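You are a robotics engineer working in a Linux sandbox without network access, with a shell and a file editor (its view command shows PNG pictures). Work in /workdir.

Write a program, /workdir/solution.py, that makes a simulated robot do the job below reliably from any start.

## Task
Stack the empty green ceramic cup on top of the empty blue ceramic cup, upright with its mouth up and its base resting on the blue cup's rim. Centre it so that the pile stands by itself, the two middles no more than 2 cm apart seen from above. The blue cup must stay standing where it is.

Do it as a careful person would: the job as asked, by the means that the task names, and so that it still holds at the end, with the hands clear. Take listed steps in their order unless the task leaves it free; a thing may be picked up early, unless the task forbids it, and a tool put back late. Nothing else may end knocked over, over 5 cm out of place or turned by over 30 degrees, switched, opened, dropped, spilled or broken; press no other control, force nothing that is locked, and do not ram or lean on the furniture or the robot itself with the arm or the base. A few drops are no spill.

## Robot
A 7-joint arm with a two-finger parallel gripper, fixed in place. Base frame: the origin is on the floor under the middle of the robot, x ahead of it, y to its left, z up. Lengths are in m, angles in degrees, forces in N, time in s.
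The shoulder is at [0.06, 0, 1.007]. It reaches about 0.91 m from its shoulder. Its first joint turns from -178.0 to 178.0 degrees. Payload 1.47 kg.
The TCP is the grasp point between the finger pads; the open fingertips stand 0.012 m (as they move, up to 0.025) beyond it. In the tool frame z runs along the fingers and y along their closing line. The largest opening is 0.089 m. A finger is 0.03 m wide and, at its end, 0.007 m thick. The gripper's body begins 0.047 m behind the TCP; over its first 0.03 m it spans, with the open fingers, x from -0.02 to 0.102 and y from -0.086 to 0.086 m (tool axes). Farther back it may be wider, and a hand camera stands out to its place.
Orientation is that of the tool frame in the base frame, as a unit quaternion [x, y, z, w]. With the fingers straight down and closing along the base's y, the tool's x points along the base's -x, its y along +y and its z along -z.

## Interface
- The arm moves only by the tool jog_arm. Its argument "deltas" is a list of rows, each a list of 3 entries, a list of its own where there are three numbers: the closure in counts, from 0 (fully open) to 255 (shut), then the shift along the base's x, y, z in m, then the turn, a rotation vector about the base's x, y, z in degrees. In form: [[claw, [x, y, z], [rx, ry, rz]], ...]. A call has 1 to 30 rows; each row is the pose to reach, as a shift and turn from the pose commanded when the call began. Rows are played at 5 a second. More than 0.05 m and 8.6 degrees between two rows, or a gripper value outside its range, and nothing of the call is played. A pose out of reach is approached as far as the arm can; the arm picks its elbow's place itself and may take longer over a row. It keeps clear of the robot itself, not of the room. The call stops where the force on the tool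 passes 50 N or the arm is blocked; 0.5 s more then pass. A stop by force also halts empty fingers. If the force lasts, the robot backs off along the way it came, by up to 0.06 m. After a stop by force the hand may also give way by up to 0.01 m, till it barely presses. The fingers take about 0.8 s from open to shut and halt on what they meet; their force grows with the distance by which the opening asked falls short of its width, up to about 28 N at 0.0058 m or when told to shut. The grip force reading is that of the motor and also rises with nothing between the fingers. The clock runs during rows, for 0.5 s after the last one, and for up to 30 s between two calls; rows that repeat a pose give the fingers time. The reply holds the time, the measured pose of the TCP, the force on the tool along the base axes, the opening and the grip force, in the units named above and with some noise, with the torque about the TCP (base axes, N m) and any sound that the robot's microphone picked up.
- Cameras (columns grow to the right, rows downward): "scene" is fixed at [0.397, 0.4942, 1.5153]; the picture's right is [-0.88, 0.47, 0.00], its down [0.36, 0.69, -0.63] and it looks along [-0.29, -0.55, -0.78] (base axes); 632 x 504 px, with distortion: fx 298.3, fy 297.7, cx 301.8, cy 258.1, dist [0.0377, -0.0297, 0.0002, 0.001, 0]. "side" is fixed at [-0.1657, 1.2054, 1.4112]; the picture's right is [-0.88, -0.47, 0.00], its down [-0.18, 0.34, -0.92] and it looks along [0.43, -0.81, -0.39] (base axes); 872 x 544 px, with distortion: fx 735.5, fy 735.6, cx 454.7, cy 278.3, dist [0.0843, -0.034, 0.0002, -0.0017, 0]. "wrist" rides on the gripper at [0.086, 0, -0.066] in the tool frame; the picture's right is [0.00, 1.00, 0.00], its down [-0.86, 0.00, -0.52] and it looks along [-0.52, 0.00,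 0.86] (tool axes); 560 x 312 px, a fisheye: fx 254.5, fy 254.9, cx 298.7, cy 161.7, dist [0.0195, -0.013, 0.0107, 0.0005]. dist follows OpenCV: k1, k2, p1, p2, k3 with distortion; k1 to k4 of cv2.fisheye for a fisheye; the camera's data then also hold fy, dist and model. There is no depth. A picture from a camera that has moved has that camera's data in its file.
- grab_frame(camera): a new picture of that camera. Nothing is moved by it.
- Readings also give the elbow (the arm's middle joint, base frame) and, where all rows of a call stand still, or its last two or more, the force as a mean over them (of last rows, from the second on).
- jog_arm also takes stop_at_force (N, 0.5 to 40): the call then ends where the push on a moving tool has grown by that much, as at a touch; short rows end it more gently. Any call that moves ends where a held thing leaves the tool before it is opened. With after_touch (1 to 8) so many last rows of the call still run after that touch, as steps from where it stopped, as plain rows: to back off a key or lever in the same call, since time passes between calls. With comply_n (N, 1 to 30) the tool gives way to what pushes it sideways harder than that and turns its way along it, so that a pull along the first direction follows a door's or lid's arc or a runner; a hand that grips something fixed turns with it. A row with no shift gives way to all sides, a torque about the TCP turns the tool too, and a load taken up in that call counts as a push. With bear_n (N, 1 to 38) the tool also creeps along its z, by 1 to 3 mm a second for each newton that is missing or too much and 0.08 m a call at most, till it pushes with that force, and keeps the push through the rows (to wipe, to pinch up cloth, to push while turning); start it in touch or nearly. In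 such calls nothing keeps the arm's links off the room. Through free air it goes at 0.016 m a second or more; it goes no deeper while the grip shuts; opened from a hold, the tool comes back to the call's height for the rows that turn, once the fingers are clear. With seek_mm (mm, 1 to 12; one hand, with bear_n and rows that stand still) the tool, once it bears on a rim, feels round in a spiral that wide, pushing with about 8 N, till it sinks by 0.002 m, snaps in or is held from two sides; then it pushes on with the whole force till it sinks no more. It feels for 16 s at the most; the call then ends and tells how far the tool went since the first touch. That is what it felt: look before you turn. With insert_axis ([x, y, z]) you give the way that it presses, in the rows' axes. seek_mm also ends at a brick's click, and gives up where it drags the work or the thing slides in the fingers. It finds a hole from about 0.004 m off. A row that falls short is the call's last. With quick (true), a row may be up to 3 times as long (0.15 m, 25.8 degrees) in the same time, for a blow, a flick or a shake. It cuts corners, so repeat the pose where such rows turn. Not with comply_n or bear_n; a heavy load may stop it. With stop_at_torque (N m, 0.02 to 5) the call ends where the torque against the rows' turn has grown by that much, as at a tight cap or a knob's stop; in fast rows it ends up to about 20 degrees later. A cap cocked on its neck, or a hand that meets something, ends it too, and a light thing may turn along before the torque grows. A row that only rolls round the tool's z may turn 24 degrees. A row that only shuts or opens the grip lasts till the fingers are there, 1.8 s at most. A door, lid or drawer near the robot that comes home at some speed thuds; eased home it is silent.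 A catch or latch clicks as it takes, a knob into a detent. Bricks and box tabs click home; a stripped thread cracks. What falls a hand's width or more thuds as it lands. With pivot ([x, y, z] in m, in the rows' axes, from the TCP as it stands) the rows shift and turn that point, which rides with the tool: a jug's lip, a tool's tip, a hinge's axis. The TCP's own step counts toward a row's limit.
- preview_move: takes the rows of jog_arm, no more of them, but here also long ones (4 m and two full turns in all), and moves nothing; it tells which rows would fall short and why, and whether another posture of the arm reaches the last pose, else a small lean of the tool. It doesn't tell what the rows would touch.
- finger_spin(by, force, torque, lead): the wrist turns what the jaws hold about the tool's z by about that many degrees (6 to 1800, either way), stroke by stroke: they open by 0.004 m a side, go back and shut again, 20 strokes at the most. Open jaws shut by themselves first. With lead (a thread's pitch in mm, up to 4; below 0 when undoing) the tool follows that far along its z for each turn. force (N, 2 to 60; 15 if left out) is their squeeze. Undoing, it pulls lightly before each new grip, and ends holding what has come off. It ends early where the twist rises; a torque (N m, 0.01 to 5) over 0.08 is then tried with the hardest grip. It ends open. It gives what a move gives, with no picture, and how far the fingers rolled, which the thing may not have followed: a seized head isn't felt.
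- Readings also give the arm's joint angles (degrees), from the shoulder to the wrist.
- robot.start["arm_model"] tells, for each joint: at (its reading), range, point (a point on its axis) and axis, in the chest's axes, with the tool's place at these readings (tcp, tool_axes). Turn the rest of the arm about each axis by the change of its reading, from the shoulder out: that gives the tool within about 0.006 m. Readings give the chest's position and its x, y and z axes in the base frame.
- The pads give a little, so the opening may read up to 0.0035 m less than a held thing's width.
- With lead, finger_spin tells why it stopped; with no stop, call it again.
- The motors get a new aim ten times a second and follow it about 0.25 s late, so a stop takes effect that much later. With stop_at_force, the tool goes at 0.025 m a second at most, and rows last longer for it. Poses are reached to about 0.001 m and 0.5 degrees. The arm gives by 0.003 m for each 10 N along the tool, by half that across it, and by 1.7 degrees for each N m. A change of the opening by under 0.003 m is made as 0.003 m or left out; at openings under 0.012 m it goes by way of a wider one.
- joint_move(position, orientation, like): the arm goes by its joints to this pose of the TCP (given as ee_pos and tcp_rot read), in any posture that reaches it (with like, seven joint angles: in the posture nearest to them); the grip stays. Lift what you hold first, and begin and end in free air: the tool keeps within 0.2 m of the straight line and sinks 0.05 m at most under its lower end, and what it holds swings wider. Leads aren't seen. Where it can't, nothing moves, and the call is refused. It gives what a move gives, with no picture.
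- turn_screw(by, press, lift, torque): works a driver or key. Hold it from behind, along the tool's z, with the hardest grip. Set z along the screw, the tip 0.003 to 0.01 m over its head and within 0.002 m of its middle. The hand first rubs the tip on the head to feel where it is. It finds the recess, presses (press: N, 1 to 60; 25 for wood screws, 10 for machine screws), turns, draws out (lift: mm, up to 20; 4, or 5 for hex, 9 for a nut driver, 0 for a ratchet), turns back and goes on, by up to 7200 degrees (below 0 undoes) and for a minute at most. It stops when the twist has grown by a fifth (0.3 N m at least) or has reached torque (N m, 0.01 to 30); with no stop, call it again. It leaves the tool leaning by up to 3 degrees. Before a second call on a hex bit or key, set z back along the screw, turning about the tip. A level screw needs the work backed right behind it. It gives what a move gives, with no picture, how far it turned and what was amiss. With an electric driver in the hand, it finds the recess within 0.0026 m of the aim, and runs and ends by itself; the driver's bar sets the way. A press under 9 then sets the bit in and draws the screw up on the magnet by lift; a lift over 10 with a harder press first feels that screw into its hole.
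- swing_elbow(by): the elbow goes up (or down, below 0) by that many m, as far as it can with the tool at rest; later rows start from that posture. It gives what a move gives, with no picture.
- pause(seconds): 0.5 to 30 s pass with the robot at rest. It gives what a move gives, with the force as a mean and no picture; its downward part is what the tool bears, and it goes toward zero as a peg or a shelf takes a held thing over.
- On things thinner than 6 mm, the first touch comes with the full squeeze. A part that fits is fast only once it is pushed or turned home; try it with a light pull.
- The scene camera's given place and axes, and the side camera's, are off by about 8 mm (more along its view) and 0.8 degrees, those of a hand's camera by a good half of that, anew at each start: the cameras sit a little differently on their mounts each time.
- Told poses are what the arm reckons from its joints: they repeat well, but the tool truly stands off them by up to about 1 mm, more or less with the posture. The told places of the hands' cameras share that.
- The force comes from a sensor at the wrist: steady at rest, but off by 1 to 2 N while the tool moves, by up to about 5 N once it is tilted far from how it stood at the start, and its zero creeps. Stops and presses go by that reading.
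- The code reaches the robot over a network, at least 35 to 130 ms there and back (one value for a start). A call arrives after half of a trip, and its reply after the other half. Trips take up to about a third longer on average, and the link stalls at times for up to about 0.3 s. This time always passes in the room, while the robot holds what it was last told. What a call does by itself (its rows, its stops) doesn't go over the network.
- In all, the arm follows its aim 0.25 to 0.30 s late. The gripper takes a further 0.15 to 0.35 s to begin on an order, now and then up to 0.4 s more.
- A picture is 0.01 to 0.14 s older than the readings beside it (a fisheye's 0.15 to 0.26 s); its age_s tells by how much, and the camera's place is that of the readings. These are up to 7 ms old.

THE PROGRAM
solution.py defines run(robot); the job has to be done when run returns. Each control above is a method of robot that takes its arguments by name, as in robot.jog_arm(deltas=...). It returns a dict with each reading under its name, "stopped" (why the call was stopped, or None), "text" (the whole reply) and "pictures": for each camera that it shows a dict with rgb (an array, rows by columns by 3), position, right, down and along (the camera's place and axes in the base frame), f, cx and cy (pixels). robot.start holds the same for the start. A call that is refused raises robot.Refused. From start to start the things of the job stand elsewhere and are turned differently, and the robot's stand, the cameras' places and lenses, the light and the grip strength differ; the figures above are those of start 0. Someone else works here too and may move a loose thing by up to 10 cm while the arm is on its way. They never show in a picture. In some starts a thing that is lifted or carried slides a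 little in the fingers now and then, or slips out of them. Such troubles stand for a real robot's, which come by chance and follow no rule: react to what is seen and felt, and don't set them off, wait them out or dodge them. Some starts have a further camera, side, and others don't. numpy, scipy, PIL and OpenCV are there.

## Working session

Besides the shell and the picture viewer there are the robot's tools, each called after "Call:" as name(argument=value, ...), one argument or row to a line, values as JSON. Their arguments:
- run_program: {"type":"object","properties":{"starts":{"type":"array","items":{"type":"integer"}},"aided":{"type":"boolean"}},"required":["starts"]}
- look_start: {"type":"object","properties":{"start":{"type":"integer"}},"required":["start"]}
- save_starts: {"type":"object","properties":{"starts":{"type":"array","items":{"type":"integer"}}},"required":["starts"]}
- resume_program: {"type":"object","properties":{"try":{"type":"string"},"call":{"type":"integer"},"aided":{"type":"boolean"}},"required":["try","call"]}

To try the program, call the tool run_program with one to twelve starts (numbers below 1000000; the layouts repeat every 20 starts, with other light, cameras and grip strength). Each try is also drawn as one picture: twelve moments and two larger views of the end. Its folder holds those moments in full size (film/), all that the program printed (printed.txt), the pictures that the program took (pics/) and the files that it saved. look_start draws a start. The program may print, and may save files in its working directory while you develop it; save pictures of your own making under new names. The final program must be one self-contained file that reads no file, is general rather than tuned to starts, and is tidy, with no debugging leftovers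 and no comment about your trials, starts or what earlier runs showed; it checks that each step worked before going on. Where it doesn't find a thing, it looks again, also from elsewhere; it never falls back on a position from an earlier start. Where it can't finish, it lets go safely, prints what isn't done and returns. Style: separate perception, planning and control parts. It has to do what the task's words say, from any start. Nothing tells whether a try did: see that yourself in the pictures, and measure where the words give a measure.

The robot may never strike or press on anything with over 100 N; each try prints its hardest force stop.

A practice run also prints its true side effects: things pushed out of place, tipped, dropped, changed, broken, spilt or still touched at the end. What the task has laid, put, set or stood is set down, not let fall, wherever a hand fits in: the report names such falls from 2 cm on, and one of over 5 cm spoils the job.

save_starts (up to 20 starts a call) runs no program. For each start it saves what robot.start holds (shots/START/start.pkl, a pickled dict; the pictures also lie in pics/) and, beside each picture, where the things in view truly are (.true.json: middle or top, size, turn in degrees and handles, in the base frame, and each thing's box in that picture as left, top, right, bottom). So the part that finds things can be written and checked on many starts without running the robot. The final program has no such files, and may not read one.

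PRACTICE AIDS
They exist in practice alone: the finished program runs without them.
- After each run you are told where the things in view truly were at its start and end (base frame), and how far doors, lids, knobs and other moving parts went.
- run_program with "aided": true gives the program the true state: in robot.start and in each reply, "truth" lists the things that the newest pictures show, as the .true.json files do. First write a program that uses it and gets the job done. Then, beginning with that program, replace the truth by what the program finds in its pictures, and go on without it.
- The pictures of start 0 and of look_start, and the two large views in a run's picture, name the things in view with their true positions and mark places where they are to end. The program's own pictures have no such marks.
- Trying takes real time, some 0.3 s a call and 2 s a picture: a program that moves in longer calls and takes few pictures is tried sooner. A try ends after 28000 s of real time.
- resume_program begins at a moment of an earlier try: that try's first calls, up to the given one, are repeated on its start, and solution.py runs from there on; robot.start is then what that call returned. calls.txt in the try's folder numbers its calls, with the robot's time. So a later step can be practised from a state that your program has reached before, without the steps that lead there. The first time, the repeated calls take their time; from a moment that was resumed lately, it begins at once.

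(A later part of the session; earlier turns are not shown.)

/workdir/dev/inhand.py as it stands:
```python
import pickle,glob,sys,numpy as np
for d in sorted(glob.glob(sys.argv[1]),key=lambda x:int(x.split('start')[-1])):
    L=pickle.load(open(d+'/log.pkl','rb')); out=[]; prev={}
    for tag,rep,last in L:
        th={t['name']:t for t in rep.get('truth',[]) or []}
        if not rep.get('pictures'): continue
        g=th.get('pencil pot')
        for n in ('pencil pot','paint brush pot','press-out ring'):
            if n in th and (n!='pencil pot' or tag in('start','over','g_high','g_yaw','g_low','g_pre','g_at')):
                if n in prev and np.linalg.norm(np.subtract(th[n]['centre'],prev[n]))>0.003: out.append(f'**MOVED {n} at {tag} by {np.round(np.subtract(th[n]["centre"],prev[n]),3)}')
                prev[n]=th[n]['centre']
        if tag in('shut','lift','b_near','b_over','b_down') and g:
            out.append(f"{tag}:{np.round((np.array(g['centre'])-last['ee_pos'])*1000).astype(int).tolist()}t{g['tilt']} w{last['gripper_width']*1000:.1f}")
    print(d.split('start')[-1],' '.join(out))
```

View /tmp/m.png

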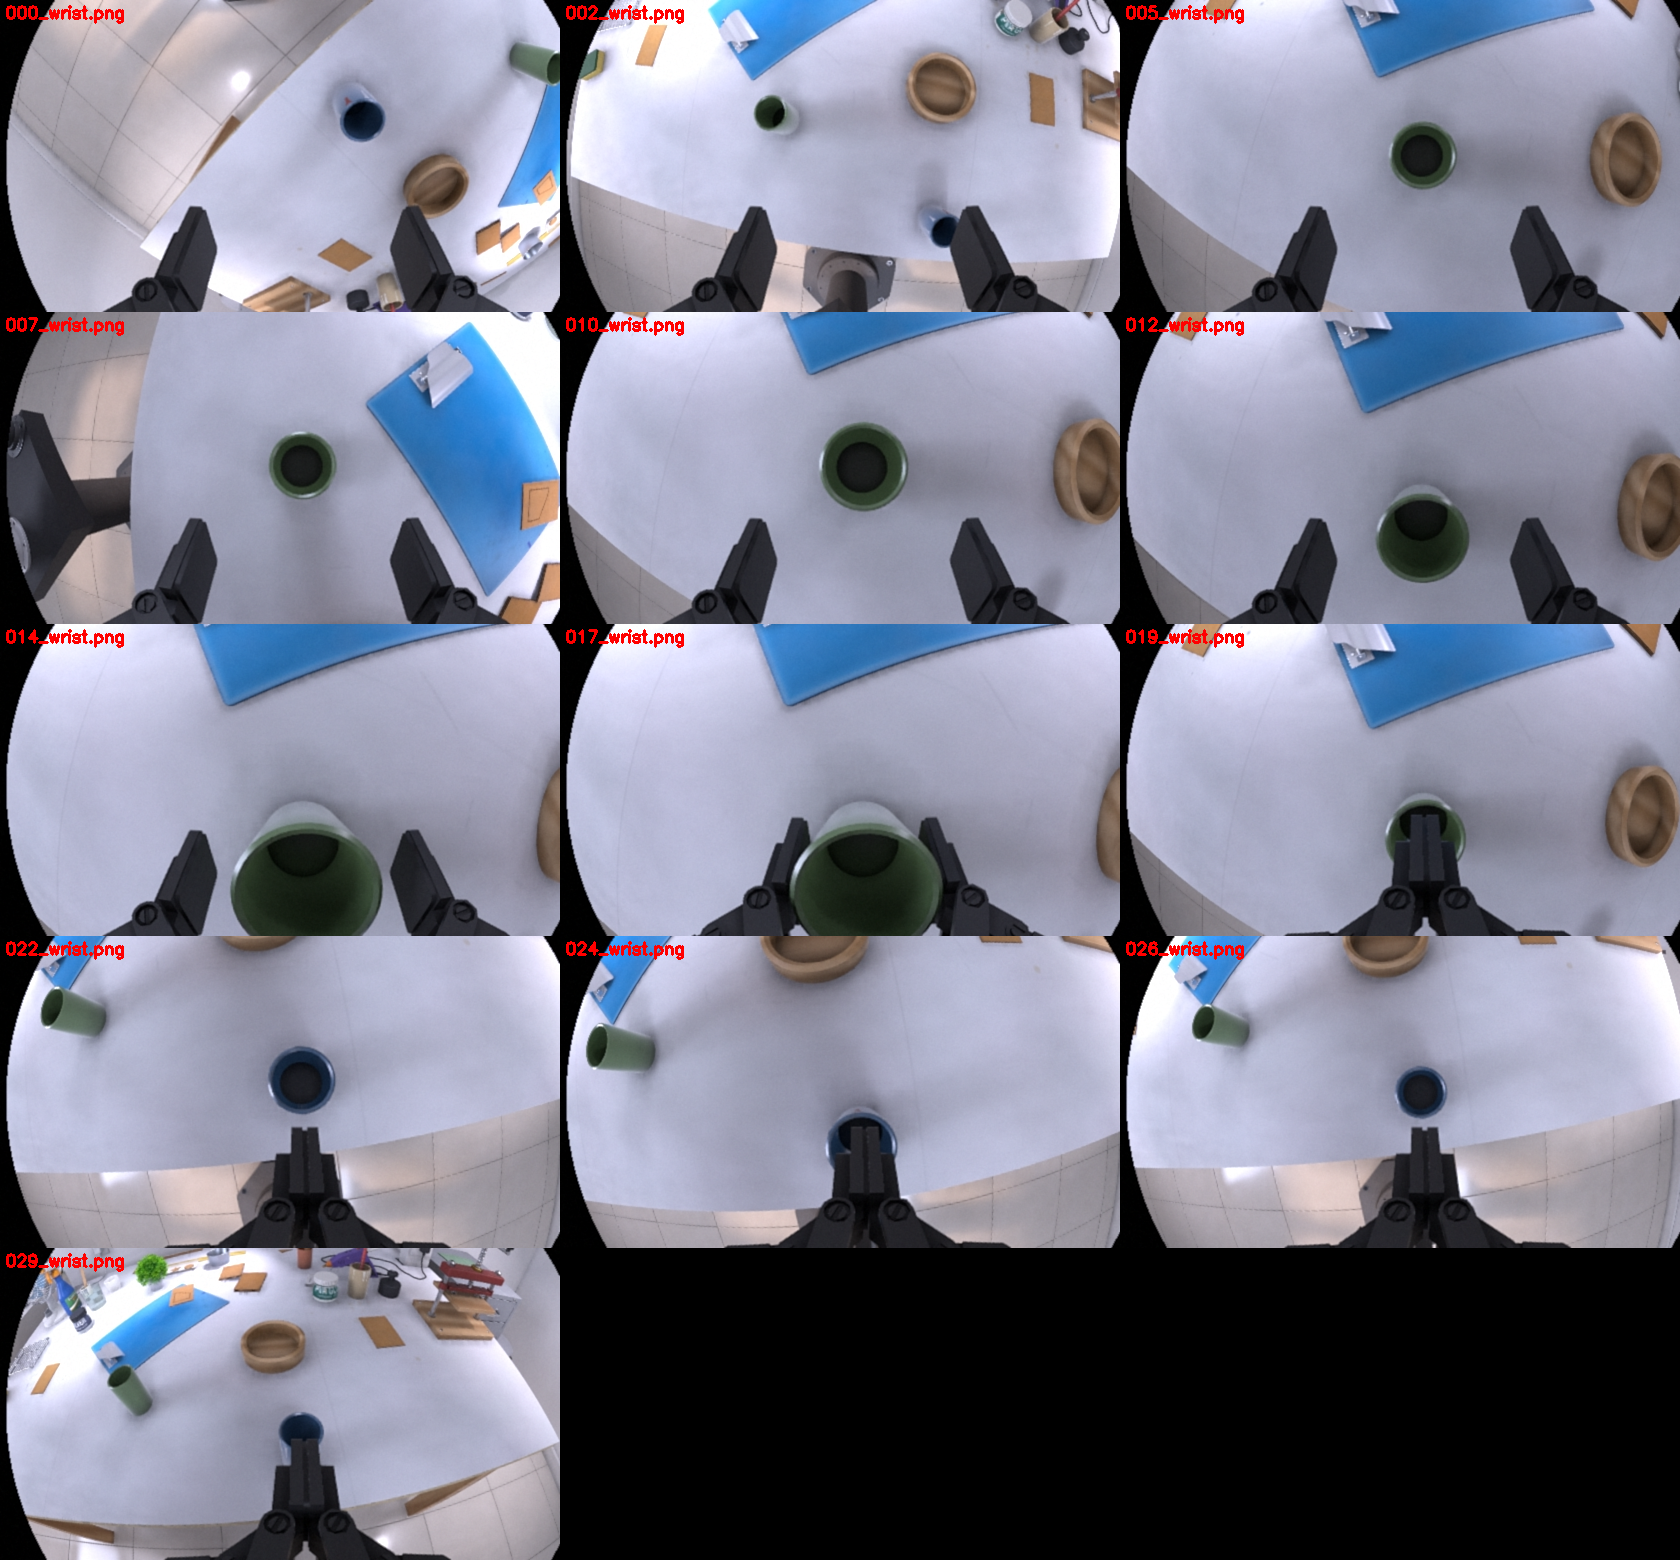

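Call:
run_program(
  starts=[14,15,16,17,18,19,22,28,46,67],
  aided=true,
)

```text
start 14: the program ran to its end; ended at 30 s after 29 calls; force stops 0; side effects: none; picture: runs/006_start14/film.png
truly, at the start (base frame, m): pencil pot middle [0.413, 0.34, 0.802], turned -124.0 degrees; paint brush pot middle [0.662, 0.272, 0.802], turned 27.0 degrees
truly, at the end (base frame, m): pencil pot middle [0.662, 0.273, 0.887], turned -142.0 degrees; paint brush pot middle [0.662, 0.272, 0.802], turned 27.0 degrees; press-out ring middle [0.621, 0.494, 0.775], turned -45.0 degrees; backing card middle [0.82, 0.347, 0.761], turned -41.0 degrees
truly, parts that move: press screw turns from 0 (shut) to 1800 (open) degrees: 0 at the start, 0 to 0 on the way, 0 at the end; press yoke slides from 0 (shut) to 60 (open) mm: 0 at the start, 0 to 0 on the way, 0 at the end; press platen slides from 0 (shut) to 14 (open) mm: -0 at the start, -0 to -0 on the way, -0 at the end
b_down 24.3 [0.6623, 0.272, 0.9071] [37.1, 24.3, -13.3, 108.0, 14.5, 18.8, -10.2] F [-0.8, -0.5, -3.0] w 0.0539 27.5 stopped in row 7: the force on the tool changed by as much as was asked; the commanded pose now lies on the row's line, as far along as the tool got []

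start 15: the program ran to its end; ended at 32 s after 29 calls; force stops 0; side effects: none; picture: runs/006_start15/film.png
truly, at the start (base frame, m): pencil pot middle [0.318, 0.573, 0.802], turned -145.0 degrees; paint brush pot middle [0.698, 0.179, 0.802], turned -38.0 degrees; press-out ring middle [0.621, 0.494, 0.775], turned -45.0 degrees
truly, at the end (base frame, m): pencil pot middle [0.697, 0.18, 0.887], turned 170.0 degrees; paint brush pot middle [0.698, 0.179, 0.802], turned -38.0 degrees; backing card middle [0.82, 0.347, 0.761], turned -41.0 degrees; press-out ring middle [0.621, 0.494, 0.775], turned -45.0 degrees; press screw middle [1.008, 0.195, 1.0], turned to 0.0 degrees (shut 0.0, open 1800.0)
truly, parts that move: board clip turns from 0 (shut) to 28 (open) degrees: -0 at the start, -0 to -0 on the way, -0 at the end; press screw turns from 0 (shut) to 1800 (open) degrees: 0 at the start, 0 to 0 on the way, 0 at the end; press yoke slides from 0 (shut) to 60 (open) mm: 0 at the start, 0 to 0 on the way, 0 at the end; press platen slides from 0 (shut) to 14 (open) mm: -0 at the start, -0 to -0 on the way, -0 at the end
b_down 26.8 [0.6978, 0.179, 0.9136] [31.4, 24.3, -16.5, 107.2, 16.4, 20.1, -11.2] F [-0.2, 0.3, -1.3] w 0.0525 26.1 stopped in row 6: the force on the tool changed by as much as was asked; the commanded pose now lies on the row's line, as far along as the tool got []

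start 16: the program ran to its end; ended at 33 s after 29 calls; force stops 0; side effects: paint brush pot tipped; paint brush pot was pushed out of place; picture: runs/006_start16/film.png
truly, at the start (base frame, m): pencil pot middle [0.3, 0.522, 0.802], turned 123.0 degrees; paint brush pot middle [0.627, 0.161, 0.802], turned -41.0 degrees
truly, at the end (base frame, m): pencil pot middle [0.627, 0.162, 0.802], turned 70.0 degrees; paint brush pot middle [0.697, 0.18, 0.787], turned -74.0 degrees; backing card middle [0.785, 0.311, 0.761], turned -41.0 degrees; press-out ring middle [0.585, 0.458, 0.775], turned -45.0 degrees
truly, parts that move: board clip turns from 0 (shut) to 28 (open) degrees: -0 at the start, -0 to -0 on the way, -0 at the end; press screw turns from 0 (shut) to 1800 (open) degrees: 0 at the start, 0 to 0 on the way, 0 at the end; press yoke slides from 0 (shut) to 60 (open) mm: 0 at the start, 0 to 0 on the way, 0 at the end; press platen slides from 0 (shut) to 14 (open) mm: -0 at the start, -0 to -0 on the way, -0 at the end

start 17: the program ran to its end; ended at 32 s after 29 calls; force stops 0; side effects: none; picture: runs/006_start17/film.png
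truly, at the start (base frame, m): pencil pot middle [0.526, 0.352, 0.802], turned 164.0 degrees; paint brush pot middle [0.433, 0.297, 0.802], turned 67.0 degrees
truly, at the end (base frame, m): pencil pot middle [0.434, 0.297, 0.887], turned 166.0 degrees; paint brush pot middle [0.433, 0.297, 0.802], turned 67.0 degrees
b_down 24.9 [0.4339, 0.2969, 0.9076] [51.4, -7.4, -14.0, 148.9, -6.9, 8.4, 5.1] F [-0.1, -0.4, 0.5] w 0.0527 27.8 stopped in row 7: the force on the tool changed by as much as was asked; the commanded pose now lies on the row's line, as far along as the tool got []

start 18: the program ran to its end; ended at 28 s after 25 calls; force stops 0; side effects: pencil pot tipped; pencil pot was dropped, not set down; picture: runs/006_start18/film.png
truly, at the start (base frame, m): pencil pot middle [0.31, 0.542, 0.802], turned -178.0 degrees; paint brush pot middle [0.445, 0.386, 0.802], turned 0.0 degrees; press-out ring middle [0.585, 0.529, 0.775], turned -45.0 degrees
truly, at the end (base frame, m): pencil pot middle [0.318, 0.152, 0.027], turned 145.0 degrees; paint brush pot middle [0.445, 0.386, 0.802], turned 0.0 degrees; press-out ring middle [0.585, 0.529, 0.775], turned -45.0 degrees
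truly, parts that move: board clip turns from 0 (shut) to 28 (open) degrees: -0 at the start, -0 to -0 on the way, -0 at the end
b_near 22.6 [0.4094, 0.3507, 0.9419] [60.8, -8.8, -16.4, 143.4, -7.6, 15.1, 5.8] F [0.3, -1.5, 0.2] w 0.0436 0.1 stopped in row 9: the held thing left the tool; the commanded pose is now the measured one []

start 19: the program ran to its end; ended at 28 s after 29 calls; force stops 0; side effects: none; picture: runs/006_start19/film.png
truly, at the start (base frame, m): pencil pot middle [0.558, 0.265, 0.802], turned 81.0 degrees; paint brush pot middle [0.607, 0.353, 0.802], turned 59.0 degrees
truly, at the end (base frame, m): pencil pot middle [0.607, 0.353, 0.887], turned 89.0 degrees; paint brush pot middle [0.607, 0.353, 0.802], turned 59.0 degrees; press-out ring middle [0.656, 0.458, 0.775], turned -45.0 degrees; backing card middle [0.855, 0.311, 0.761], turned -41.0 degrees
b_down 22.5 [0.6066, 0.3532, 0.9068] [43.4, 22.3, -10.7, 110.9, 11.2, 17.3, -8.3] F [0.2, -0.2, 0.3] w 0.0535 26.8 stopped in row 8: the force on the tool changed by as much as was asked; the commanded pose now lies on the row's line, as far along as the tool got []

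start 22: the program ran to its end; ended at 33 s after 29 calls; force stops 0; side effects: none; picture: runs/006_start22/film.png
truly, at the start (base frame, m): pencil pot middle [0.328, 0.58, 0.802], turned -132.0 degrees; paint brush pot middle [0.433, 0.279, 0.802], turned -136.0 degrees
truly, at the end (base frame, m): pencil pot middle [0.432, 0.279, 0.887], turned -164.0 degrees; paint brush pot middle [0.433, 0.279, 0.802], turned -136.0 degrees; press-out ring middle [0.585, 0.458, 0.775], turned -45.0 degrees
truly, parts that move: board clip turns from 0 (shut) to 28 (open) degrees: -0 at the start, -0 to -0 on the way, -0 at the end
b_down 26.5 [0.4331, 0.2799, 0.9068] [54.2, -9.6, -19.3, 151.1, -12.8, 8.0, 9.3] F [-0.7, -0.1, 0.0] w 0.0532 26.6 stopped in row 8: the force on the tool changed by as much as was asked; the commanded pose now lies on the row's line, as far along as the tool got []

start 28: the program ran to its end; ended at 32 s after 29 calls; force stops 0; side effects: none; picture: runs/006_start28/film.png
truly, at the start (base frame, m): pencil pot middle [0.372, 0.427, 0.802], turned -89.0 degrees; paint brush pot middle [0.616, 0.164, 0.802], turned 123.0 degrees; press-out ring middle [0.621, 0.494, 0.775], turned -45.0 degrees
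truly, at the end (base frame, m): pencil pot middle [0.616, 0.163, 0.887], turned -127.0 degrees; paint brush pot middle [0.616, 0.164, 0.802], turned 123.0 degrees; press-out ring middle [0.621, 0.494, 0.775], turned -45.0 degrees
truly, parts that move: board clip turns from 0 (shut) to 28 (open) degrees: -0 at the start, -0 to -0 on the way, -0 at the end; press screw turns from 0 (shut) to 1800 (open) degrees: 0 at the start, 0 to 0 on the way, 0 at the end; press yoke slides from 0 (shut) to 60 (open) mm: 0 at the start, 0 to 0 on the way, 0 at the end; press platen slides from 0 (shut) to 14 (open) mm: -0 at the start, -0 to -0 on the way, -0 at the end
b_down 26.2 [0.6165, 0.1636, 0.9065] [29.9, 10.7, -13.0, 127.6, 8.5, 12.1, -6.6] F [-0.4, 0.1, 0.7] w 0.054 27.7 stopped in row 8: the force on the tool changed by as much as was asked; the commanded pose now lies on the row's line, as far along as the tool got []

start 46: the program ran to its end; ended at 34 s after 29 calls; force stops 0; side effects: none; picture: runs/006_start46/film.png
truly, at the start (base frame, m): pencil pot middle [0.293, 0.487, 0.802], turned -99.0 degrees; paint brush pot middle [0.792, 0.262, 0.802], turned 80.0 degrees
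truly, at the end (base frame, m): pencil pot middle [0.792, 0.262, 0.887], turned -144.0 degrees; paint brush pot middle [0.792, 0.262, 0.802], turned 80.0 degrees; backing card middle [0.855, 0.382, 0.761], turned -41.0 degrees; press screw middle [1.043, 0.23, 1.0], turned to 0.0 degrees (shut 0.0, open 1800.0); press-out ring middle [0.656, 0.529, 0.775], turned -45.0 degrees; press yoke middle [1.053, 0.241, 0.87], slid to 0.0 (shut 0.0, open 0.06); press platen middle [1.053, 0.241, 0.844], slid to -0.0 (shut 0.0, open 0.014); glue jar lid middle [0.891, 0.559, 0.817], turned -35.0 degrees; glue brush middle [0.98, 0.507, 0.848], turned 105.0 degrees; glue brush pot middle [0.961, 0.502, 0.802], turned -45.0 degrees
truly, parts that move: board clip turns from 0 (shut) to 28 (open) degrees: -0 at the start, -0 to -0 on the way, -0 at the end; press screw turns from 0 (shut) to 1800 (open) degrees: 0 at the start, 0 to 0 on the way, 0 at the end; press yoke slides from 0 (shut) to 60 (open) mm: 0 at the start, 0 to 0 on the way, 0 at the end; press platen slides from 0 (shut) to 14 (open) mm: -0 at the start, -0 to -0 on the way, -0 at the end; glue gun switch slides from 0 (shut) to 7 (open) mm: 0 at the start, 0 to 0 on the way, 0 at the end; hot-melt stick slides from 0 (shut) to 64 (open) mm: 0 at the start, 0 to 0 on the way, 0 at the end; glue gun trigger turns from 0 (shut) to 16 (open) degrees: -0 at the start, -0 to -0 on the way, -0 at the end
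b_down 28.0 [0.7926, 0.2623, 0.9066] [29.5, 47.6, -14.7, 70.3, 16.9, 33.7, -8.8] F [0.2, 0.1, 0.1] w 0.054 22.7 stopped in row 8: the force on the tool changed by as much as was asked; the commanded pose now lies on the row's line, as far along as the tool got []

start 67: the program ran to its end; ended at 33 s after 29 calls; force stops 0; side effects: none; picture: runs/006_start67/film.png
truly, at the start (base frame, m): pencil pot middle [0.175, 0.484, 0.802], turned -10.0 degrees; paint brush pot middle [0.631, 0.315, 0.802], turned 167.0 degrees; press-out ring middle [0.585, 0.458, 0.775], turned -45.0 degrees
truly, at the end (base frame, m): pencil pot middle [0.632, 0.314, 0.887], turned -58.0 degrees; paint brush pot middle [0.631, 0.315, 0.802], turned 167.0 degrees; press-out ring middle [0.585, 0.458, 0.775], turned -45.0 degrees; backing card middle [0.785, 0.311, 0.761], turned -41.0 degrees; glue jar lid middle [0.82, 0.488, 0.817], turned -35.0 degrees; glue jar middle [0.82, 0.488, 0.79], turned -35.0 degrees; glue brush middle [0.909, 0.436, 0.848], turned 105.0 degrees
truly, parts that move: board clip turns from 0 (shut) to 28 (open) degrees: -0 at the start, -0 to -0 on the way, -0 at the end; press yoke slides from 0 (shut) to 60 (open) mm: 0 at the start, 0 to 0 on the way, 0 at the end; press platen slides from 0 (shut) to 14 (open) mm: -0 at the start, -0 to -0 on the way, -0 at the end; press screw turns from 0 (shut) to 1800 (open) degrees: 0 at the start, 0 to 0 on the way, 0 at the end; glue gun trigger turns from 0 (shut) to 16 (open) degrees: -0 at the start, -0 to -0 on the way, -0 at the end
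b_down 27.1 [0.6318, 0.3153, 0.9073] [36.7, 22.5, -8.0, 110.3, 8.8, 17.7, -6.5] F [0.9, -0.1, 0.2] w 0.054 26.5 stopped in row 8: the force on the tool changed by as much as was asked; the commanded pose now lies on the row's line, as far along as the tool got []
```

```bash
cd /workdir; python3 dev/inhand.py 'runs/006_*'
```

```text
14 **MOVED pencil pot at g_low by [ 0.038 -0.039  0.   ] shut:[0, 0, -19]t0 w53.9 lift:[0, 1, -20]t0 w53.9 b_near:[0, 1, -19]t0 w53.9 b_over:[0, 1, -20]t0 w53.9 b_down:[0, 1, -19]t0 w53.9
15 shut:[0, 0, -18]t0 w53.1 lift:[-1, 0, -18]t0 w53.1 b_near:[-1, 1, -26]t3 w52.5 b_over:[-1, 1, -26]t3 w52.5 b_down:[-1, 0, -26]t1 w52.5
16 **MOVED pencil pot at g_low by [ 0.011 -0.054  0.   ] shut:[-1, 1, -18]t0 w53.6 lift:[-1, 1, -63]t1 w53.2 b_near:[-1, 0, -63]t1 w53.2 **MOVED paint brush pot at b_over by [ 0.068  0.02  -0.016] b_over:[0, 0, -62]t2 w53.2 b_down:[0, 1, -62]t2 w53.2
17 shut:[1, 0, -20]t0 w52.7 lift:[2, 0, -20]t0 w52.7 b_near:[2, 0, -19]t0 w52.7 b_over:[1, 0, -20]t0 w52.7 b_down:[1, 0, -20]t0 w52.7
18 shut:[1, 1, -18]t0 w54.0 lift:[1, 1, -19]t1 w54.0 b_near:[-168, -160, -646]t60 w43.6 b_over:[-127, -234, -899]t90 w0.0
19 **MOVED pencil pot at g_low by [-0.043 -0.032  0.   ] shut:[0, -1, -18]t0 w53.5 lift:[0, 0, -19]t1 w53.5 b_near:[0, -1, -20]t1 w53.5 b_over:[0, 0, -19]t1 w53.5 b_down:[0, 0, -19]t0 w53.5
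22 shut:[-1, 0, -18]t0 w53.7 lift:[0, 0, -19]t0 w53.7 b_near:[-1, -1, -19]t0 w53.2 b_over:[-1, 0, -19]t0 w53.2 b_down:[-1, -1, -19]t0 w53.2
28 shut:[1, 0, -18]t0 w54.0 lift:[1, 0, -19]t0 w54.0 b_near:[0, -1, -19]t0 w54.0 b_over:[0, -1, -18]t0 w54.0 b_down:[0, -1, -18]t0 w54.0
46 shut:[0, -1, -18]t0 w54.0 lift:[0, 0, -19]t0 w54.0 b_near:[-1, 0, -19]t0 w54.0 b_over:[-1, 0, -19]t0 w54.0 b_down:[-1, 0, -19]t0 w54.0
67 shut:[0, -1, -19]t0 w54.0 lift:[1, 0, -20]t1 w54.0 b_near:[1, -1, -20]t0 w54.0 b_over:[1, -1, -20]t1 w54.0 b_down:[0, -1, -19]t1 w54.0
```

```bash
cd /workdir; cat > dev/data.py <<'E'
import pickle,glob,numpy as np
def load(pattern):
    out=[]
    for d in sorted(glob.glob(pattern),key=lambda x:(x.split('_')[0],int(x.split('start')[-1]))):
        try: L=pickle.load(open(d+'/log.pkl','rb'))
        except FileNotFoundError: continue
        for tag,rep,last in L:
            th={t['name']:t for t in rep.get('truth',[]) or []}
            for c,p in (rep.get('pictures') or {}).items():
                out.append(dict(run=d,start=int(d.split('start')[-1]),tag=tag,cam=c,pic=p,arm=last,green=th.get('pencil pot'),blue=th.get('paint brush pot'),things=th))
    return out
E
python3 - <<'E'
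import sys; sys.path.insert(0,'/workdir/dev')
from data import *; import cv2
D=load('/workdir/runs/00[56]_*')
rows=[]
for tag,box,starts in [('g_low',(240,100,120),[1,5,7,10,12,15]),('b_near',(240,90,120),[1,5,7,10,12,15]),('shut',(210,140,180),[1,5,7,10,12,15]),('b_near',(210,140,180),[16,15,8,13,14,17])]:
    t=[]
    for s in starts:
        d=[x for x in D if x['start']==s and x['tag']==tag][0]
        im=d['pic']['rgb'][:,:,::-1]; im=np.pad(im,((0,40),(0,0),(0,0)))
        x,y,w=box; c=cv2.resize(im[y:y+w,x:x+w],(300,300),interpolation=cv2.INTER_CUBIC)
        c=(255*(c/255.)**0.7).astype(np.uint8)
        cv2.putText(c,f'{s} {tag}',(3,15),0,0.5,(0,0,255),1); t.append(c)
    rows.append(np.hstack(t))
cv2.imwrite('/tmp/m.png',np.vstack(rows))
E
```

```text
(no output)
```

View /tmp/m.png

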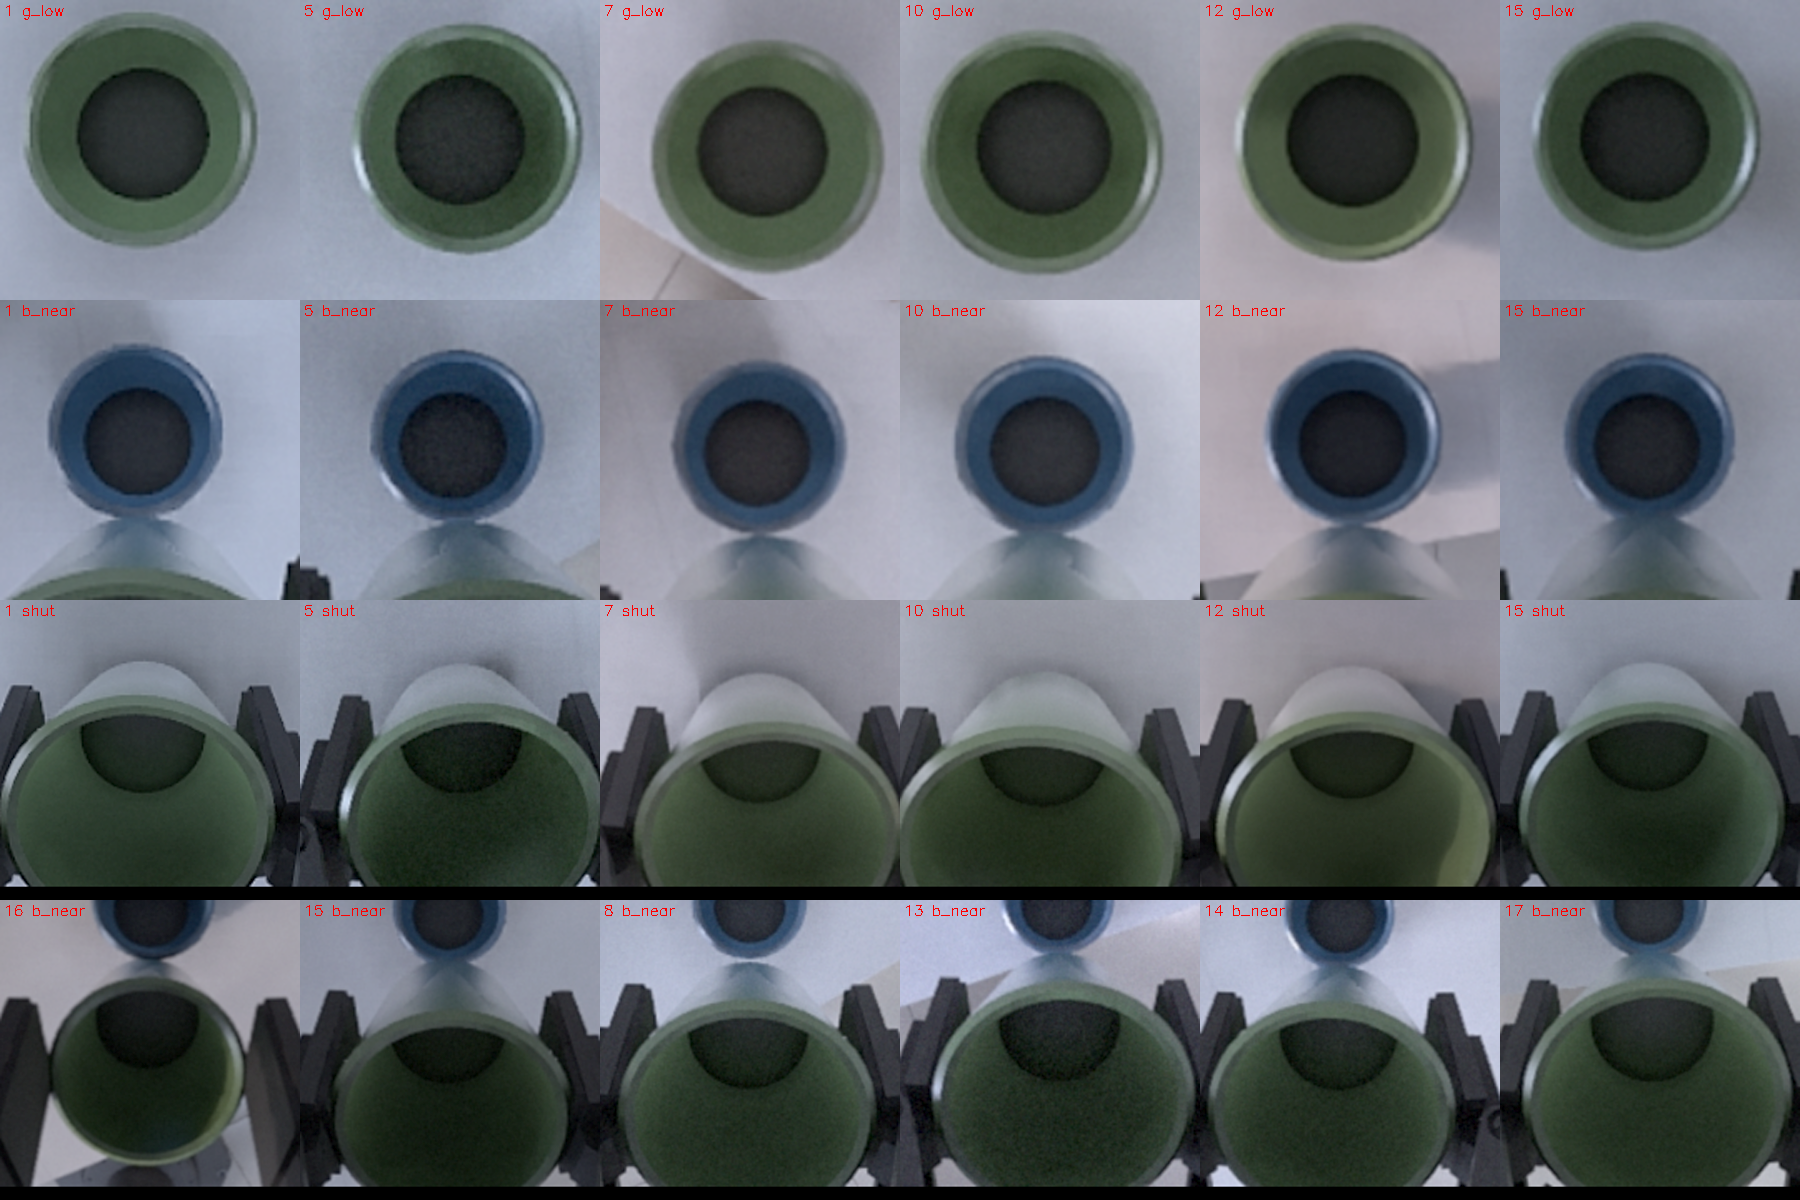

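```bash
cd /workdir; cat > dev/stats.py <<'E'
import sys; sys.path.insert(0,'/workdir/dev')
from data import *; import cv2
def project(p,P):
    R=np.array([p['right'],p['down'],p['along']]); q=(P-p['position'])@R.T; k=p['dist']
    if p['model']=='fisheye':
        r=np.hypot(q[...,0],q[...,1])+1e-12; t=np.arctan2(r,q[...,2]); s=t*(1+k[0]*t**2+k[1]*t**4+k[2]*t**6+k[3]*t**8)/r
        x,y=q[...,0]*s,q[...,1]*s
    else:
        x,y=q[...,0]/q[...,2],q[...,1]/q[...,2]; r2=x*x+y*y; s=1+k[0]*r2+k[1]*r2*r2; x,y=x*s,y*s
    return np.stack([p['f']*x+p['cx'],p['fy']*y+p['cy']],-1)
D=load('/workdir/runs/00[56]_*')
from collections import defaultdict
S=defaultdict(list)
for d in D:
    im=d['pic']['rgb'].astype(np.float32); f=im[::4,::4].reshape(-1,3); l=f.mean(1)
    W=np.median(f[(l>np.percentile(l,45))&(l<250)],0)
    n=cv2.GaussianBlur(im,(0,0),1)/W
    if d['tag'] not in('start','over','g_high'): continue
    for name in('green','blue'):
        t=d[name]
        if not t: continue
        a=np.linspace(0,6.28,16,endpoint=False)
        P=np.array(t['centre'])+[0,0,.0425]+0.016*np.c_[np.cos(a),np.sin(a),0*a]
        uv=project(d['pic'],P).round().astype(int)
        if uv.min()<0 or uv[:,0].max()>=im.shape[1] or uv[:,1].max()>=im.shape[0]: continue
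        v=np.median(n[uv[:,1],uv[:,0]],0)
        S[name,d['cam'],d['tag']].append(np.r_[v,(v[1]-max(v[0],v[2]))/v[1],(v[2]-v[0])/v[2],(v[2]-v[1])/v[2]])
    if d['tag']=='over':
        m=(n[...,2]-n[...,0])/n[...,2]>0.6
        m&=n[...,2]>0.7
        if m.sum()>300:
            v=np.median(n[m],0); S['board','',''].append(np.r_[v,(v[1]-max(v[0],v[2]))/v[1],(v[2]-v[0])/v[2],(v[2]-v[1])/v[2]])
np.set_printoptions(precision=2,suppress=True,linewidth=200)
for k,v in S.items(): print(k,len(v),np.percentile(v,10,axis=0),np.median(v,0),np.percentile(v,90,axis=0))
E
python3 dev/stats.py
```

```text
('green', 'scene', 'start') 22 [ 0.14  0.21  0.12  0.01 -0.3  -0.79] [ 0.21  0.28  0.18  0.26 -0.13 -0.57] [ 0.51  0.48  0.42  0.31  0.04 -0.11]
('blue', 'scene', 'start') 22 [ 0.06  0.13  0.2  -0.59  0.11  0.08] [ 0.14  0.23  0.33 -0.45  0.57  0.31] [ 0.82  0.86  0.9  -0.08  0.7   0.37]
('green', 'wrist', 'start') 16 [ 0.12  0.18  0.1   0.22 -0.25 -0.82] [ 0.15  0.22  0.13  0.29 -0.14 -0.67] [ 0.32  0.41  0.29  0.34 -0.07 -0.41]
('blue', 'wrist', 'start') 22 [ 0.08  0.15  0.21 -0.52  0.03  0.02] [ 0.16  0.22  0.3  -0.36  0.52  0.26] [ 0.27  0.3   0.4  -0.02  0.65  0.34]
('green', 'side', 'start') 22 [ 0.19  0.26  0.17  0.13 -0.17 -0.58] [ 0.3   0.39  0.27  0.24 -0.1  -0.45] [ 0.45  0.54  0.44  0.29 -0.01 -0.24]
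('blue', 'side', 'start') 22 [ 0.07  0.14  0.23 -0.59  0.41  0.2 ] [ 0.11  0.2   0.29 -0.45  0.63  0.31] [ 0.38  0.51  0.63 -0.25  0.69  0.37]
('green', 'wrist', 'over') 22 [ 0.12  0.16  0.1   0.01 -0.29 -0.82] [ 0.15  0.19  0.13  0.26 -0.2  -0.66] [ 0.19  0.24  0.18  0.31  0.01 -0.03]
('blue', 'wrist', 'over') 22 [ 0.05  0.12  0.18 -0.59  0.6   0.3 ] [ 0.09  0.16  0.23 -0.48  0.65  0.33] [ 0.11  0.19  0.28 -0.43  0.73  0.37]
('board', '', '') 22 [ 0.25  0.64  0.91 -0.46  0.72  0.29] [ 0.28  0.73  1.04 -0.42  0.73  0.3 ] [ 0.31  0.79  1.13 -0.4   0.75  0.31]
('green', 'wrist', 'g_high') 22 [ 0.09  0.13  0.08  0.2  -0.23 -0.64] [ 0.14  0.17  0.12  0.23 -0.17 -0.56] [ 0.19  0.26  0.16  0.3  -0.08 -0.46]
('blue', 'wrist', 'g_high') 8 [ 0.06  0.13  0.18 -0.52  0.39  0.21] [ 0.08  0.15  0.22 -0.47  0.65  0.32] [ 0.18  0.28  0.38 -0.27  0.72  0.34]/workdir/dev/stats.py:29: RuntimeWarning: divide by zero encountered in divide
  m=(n[...,2]-n[...,0])/n[...,2]>0.6
```

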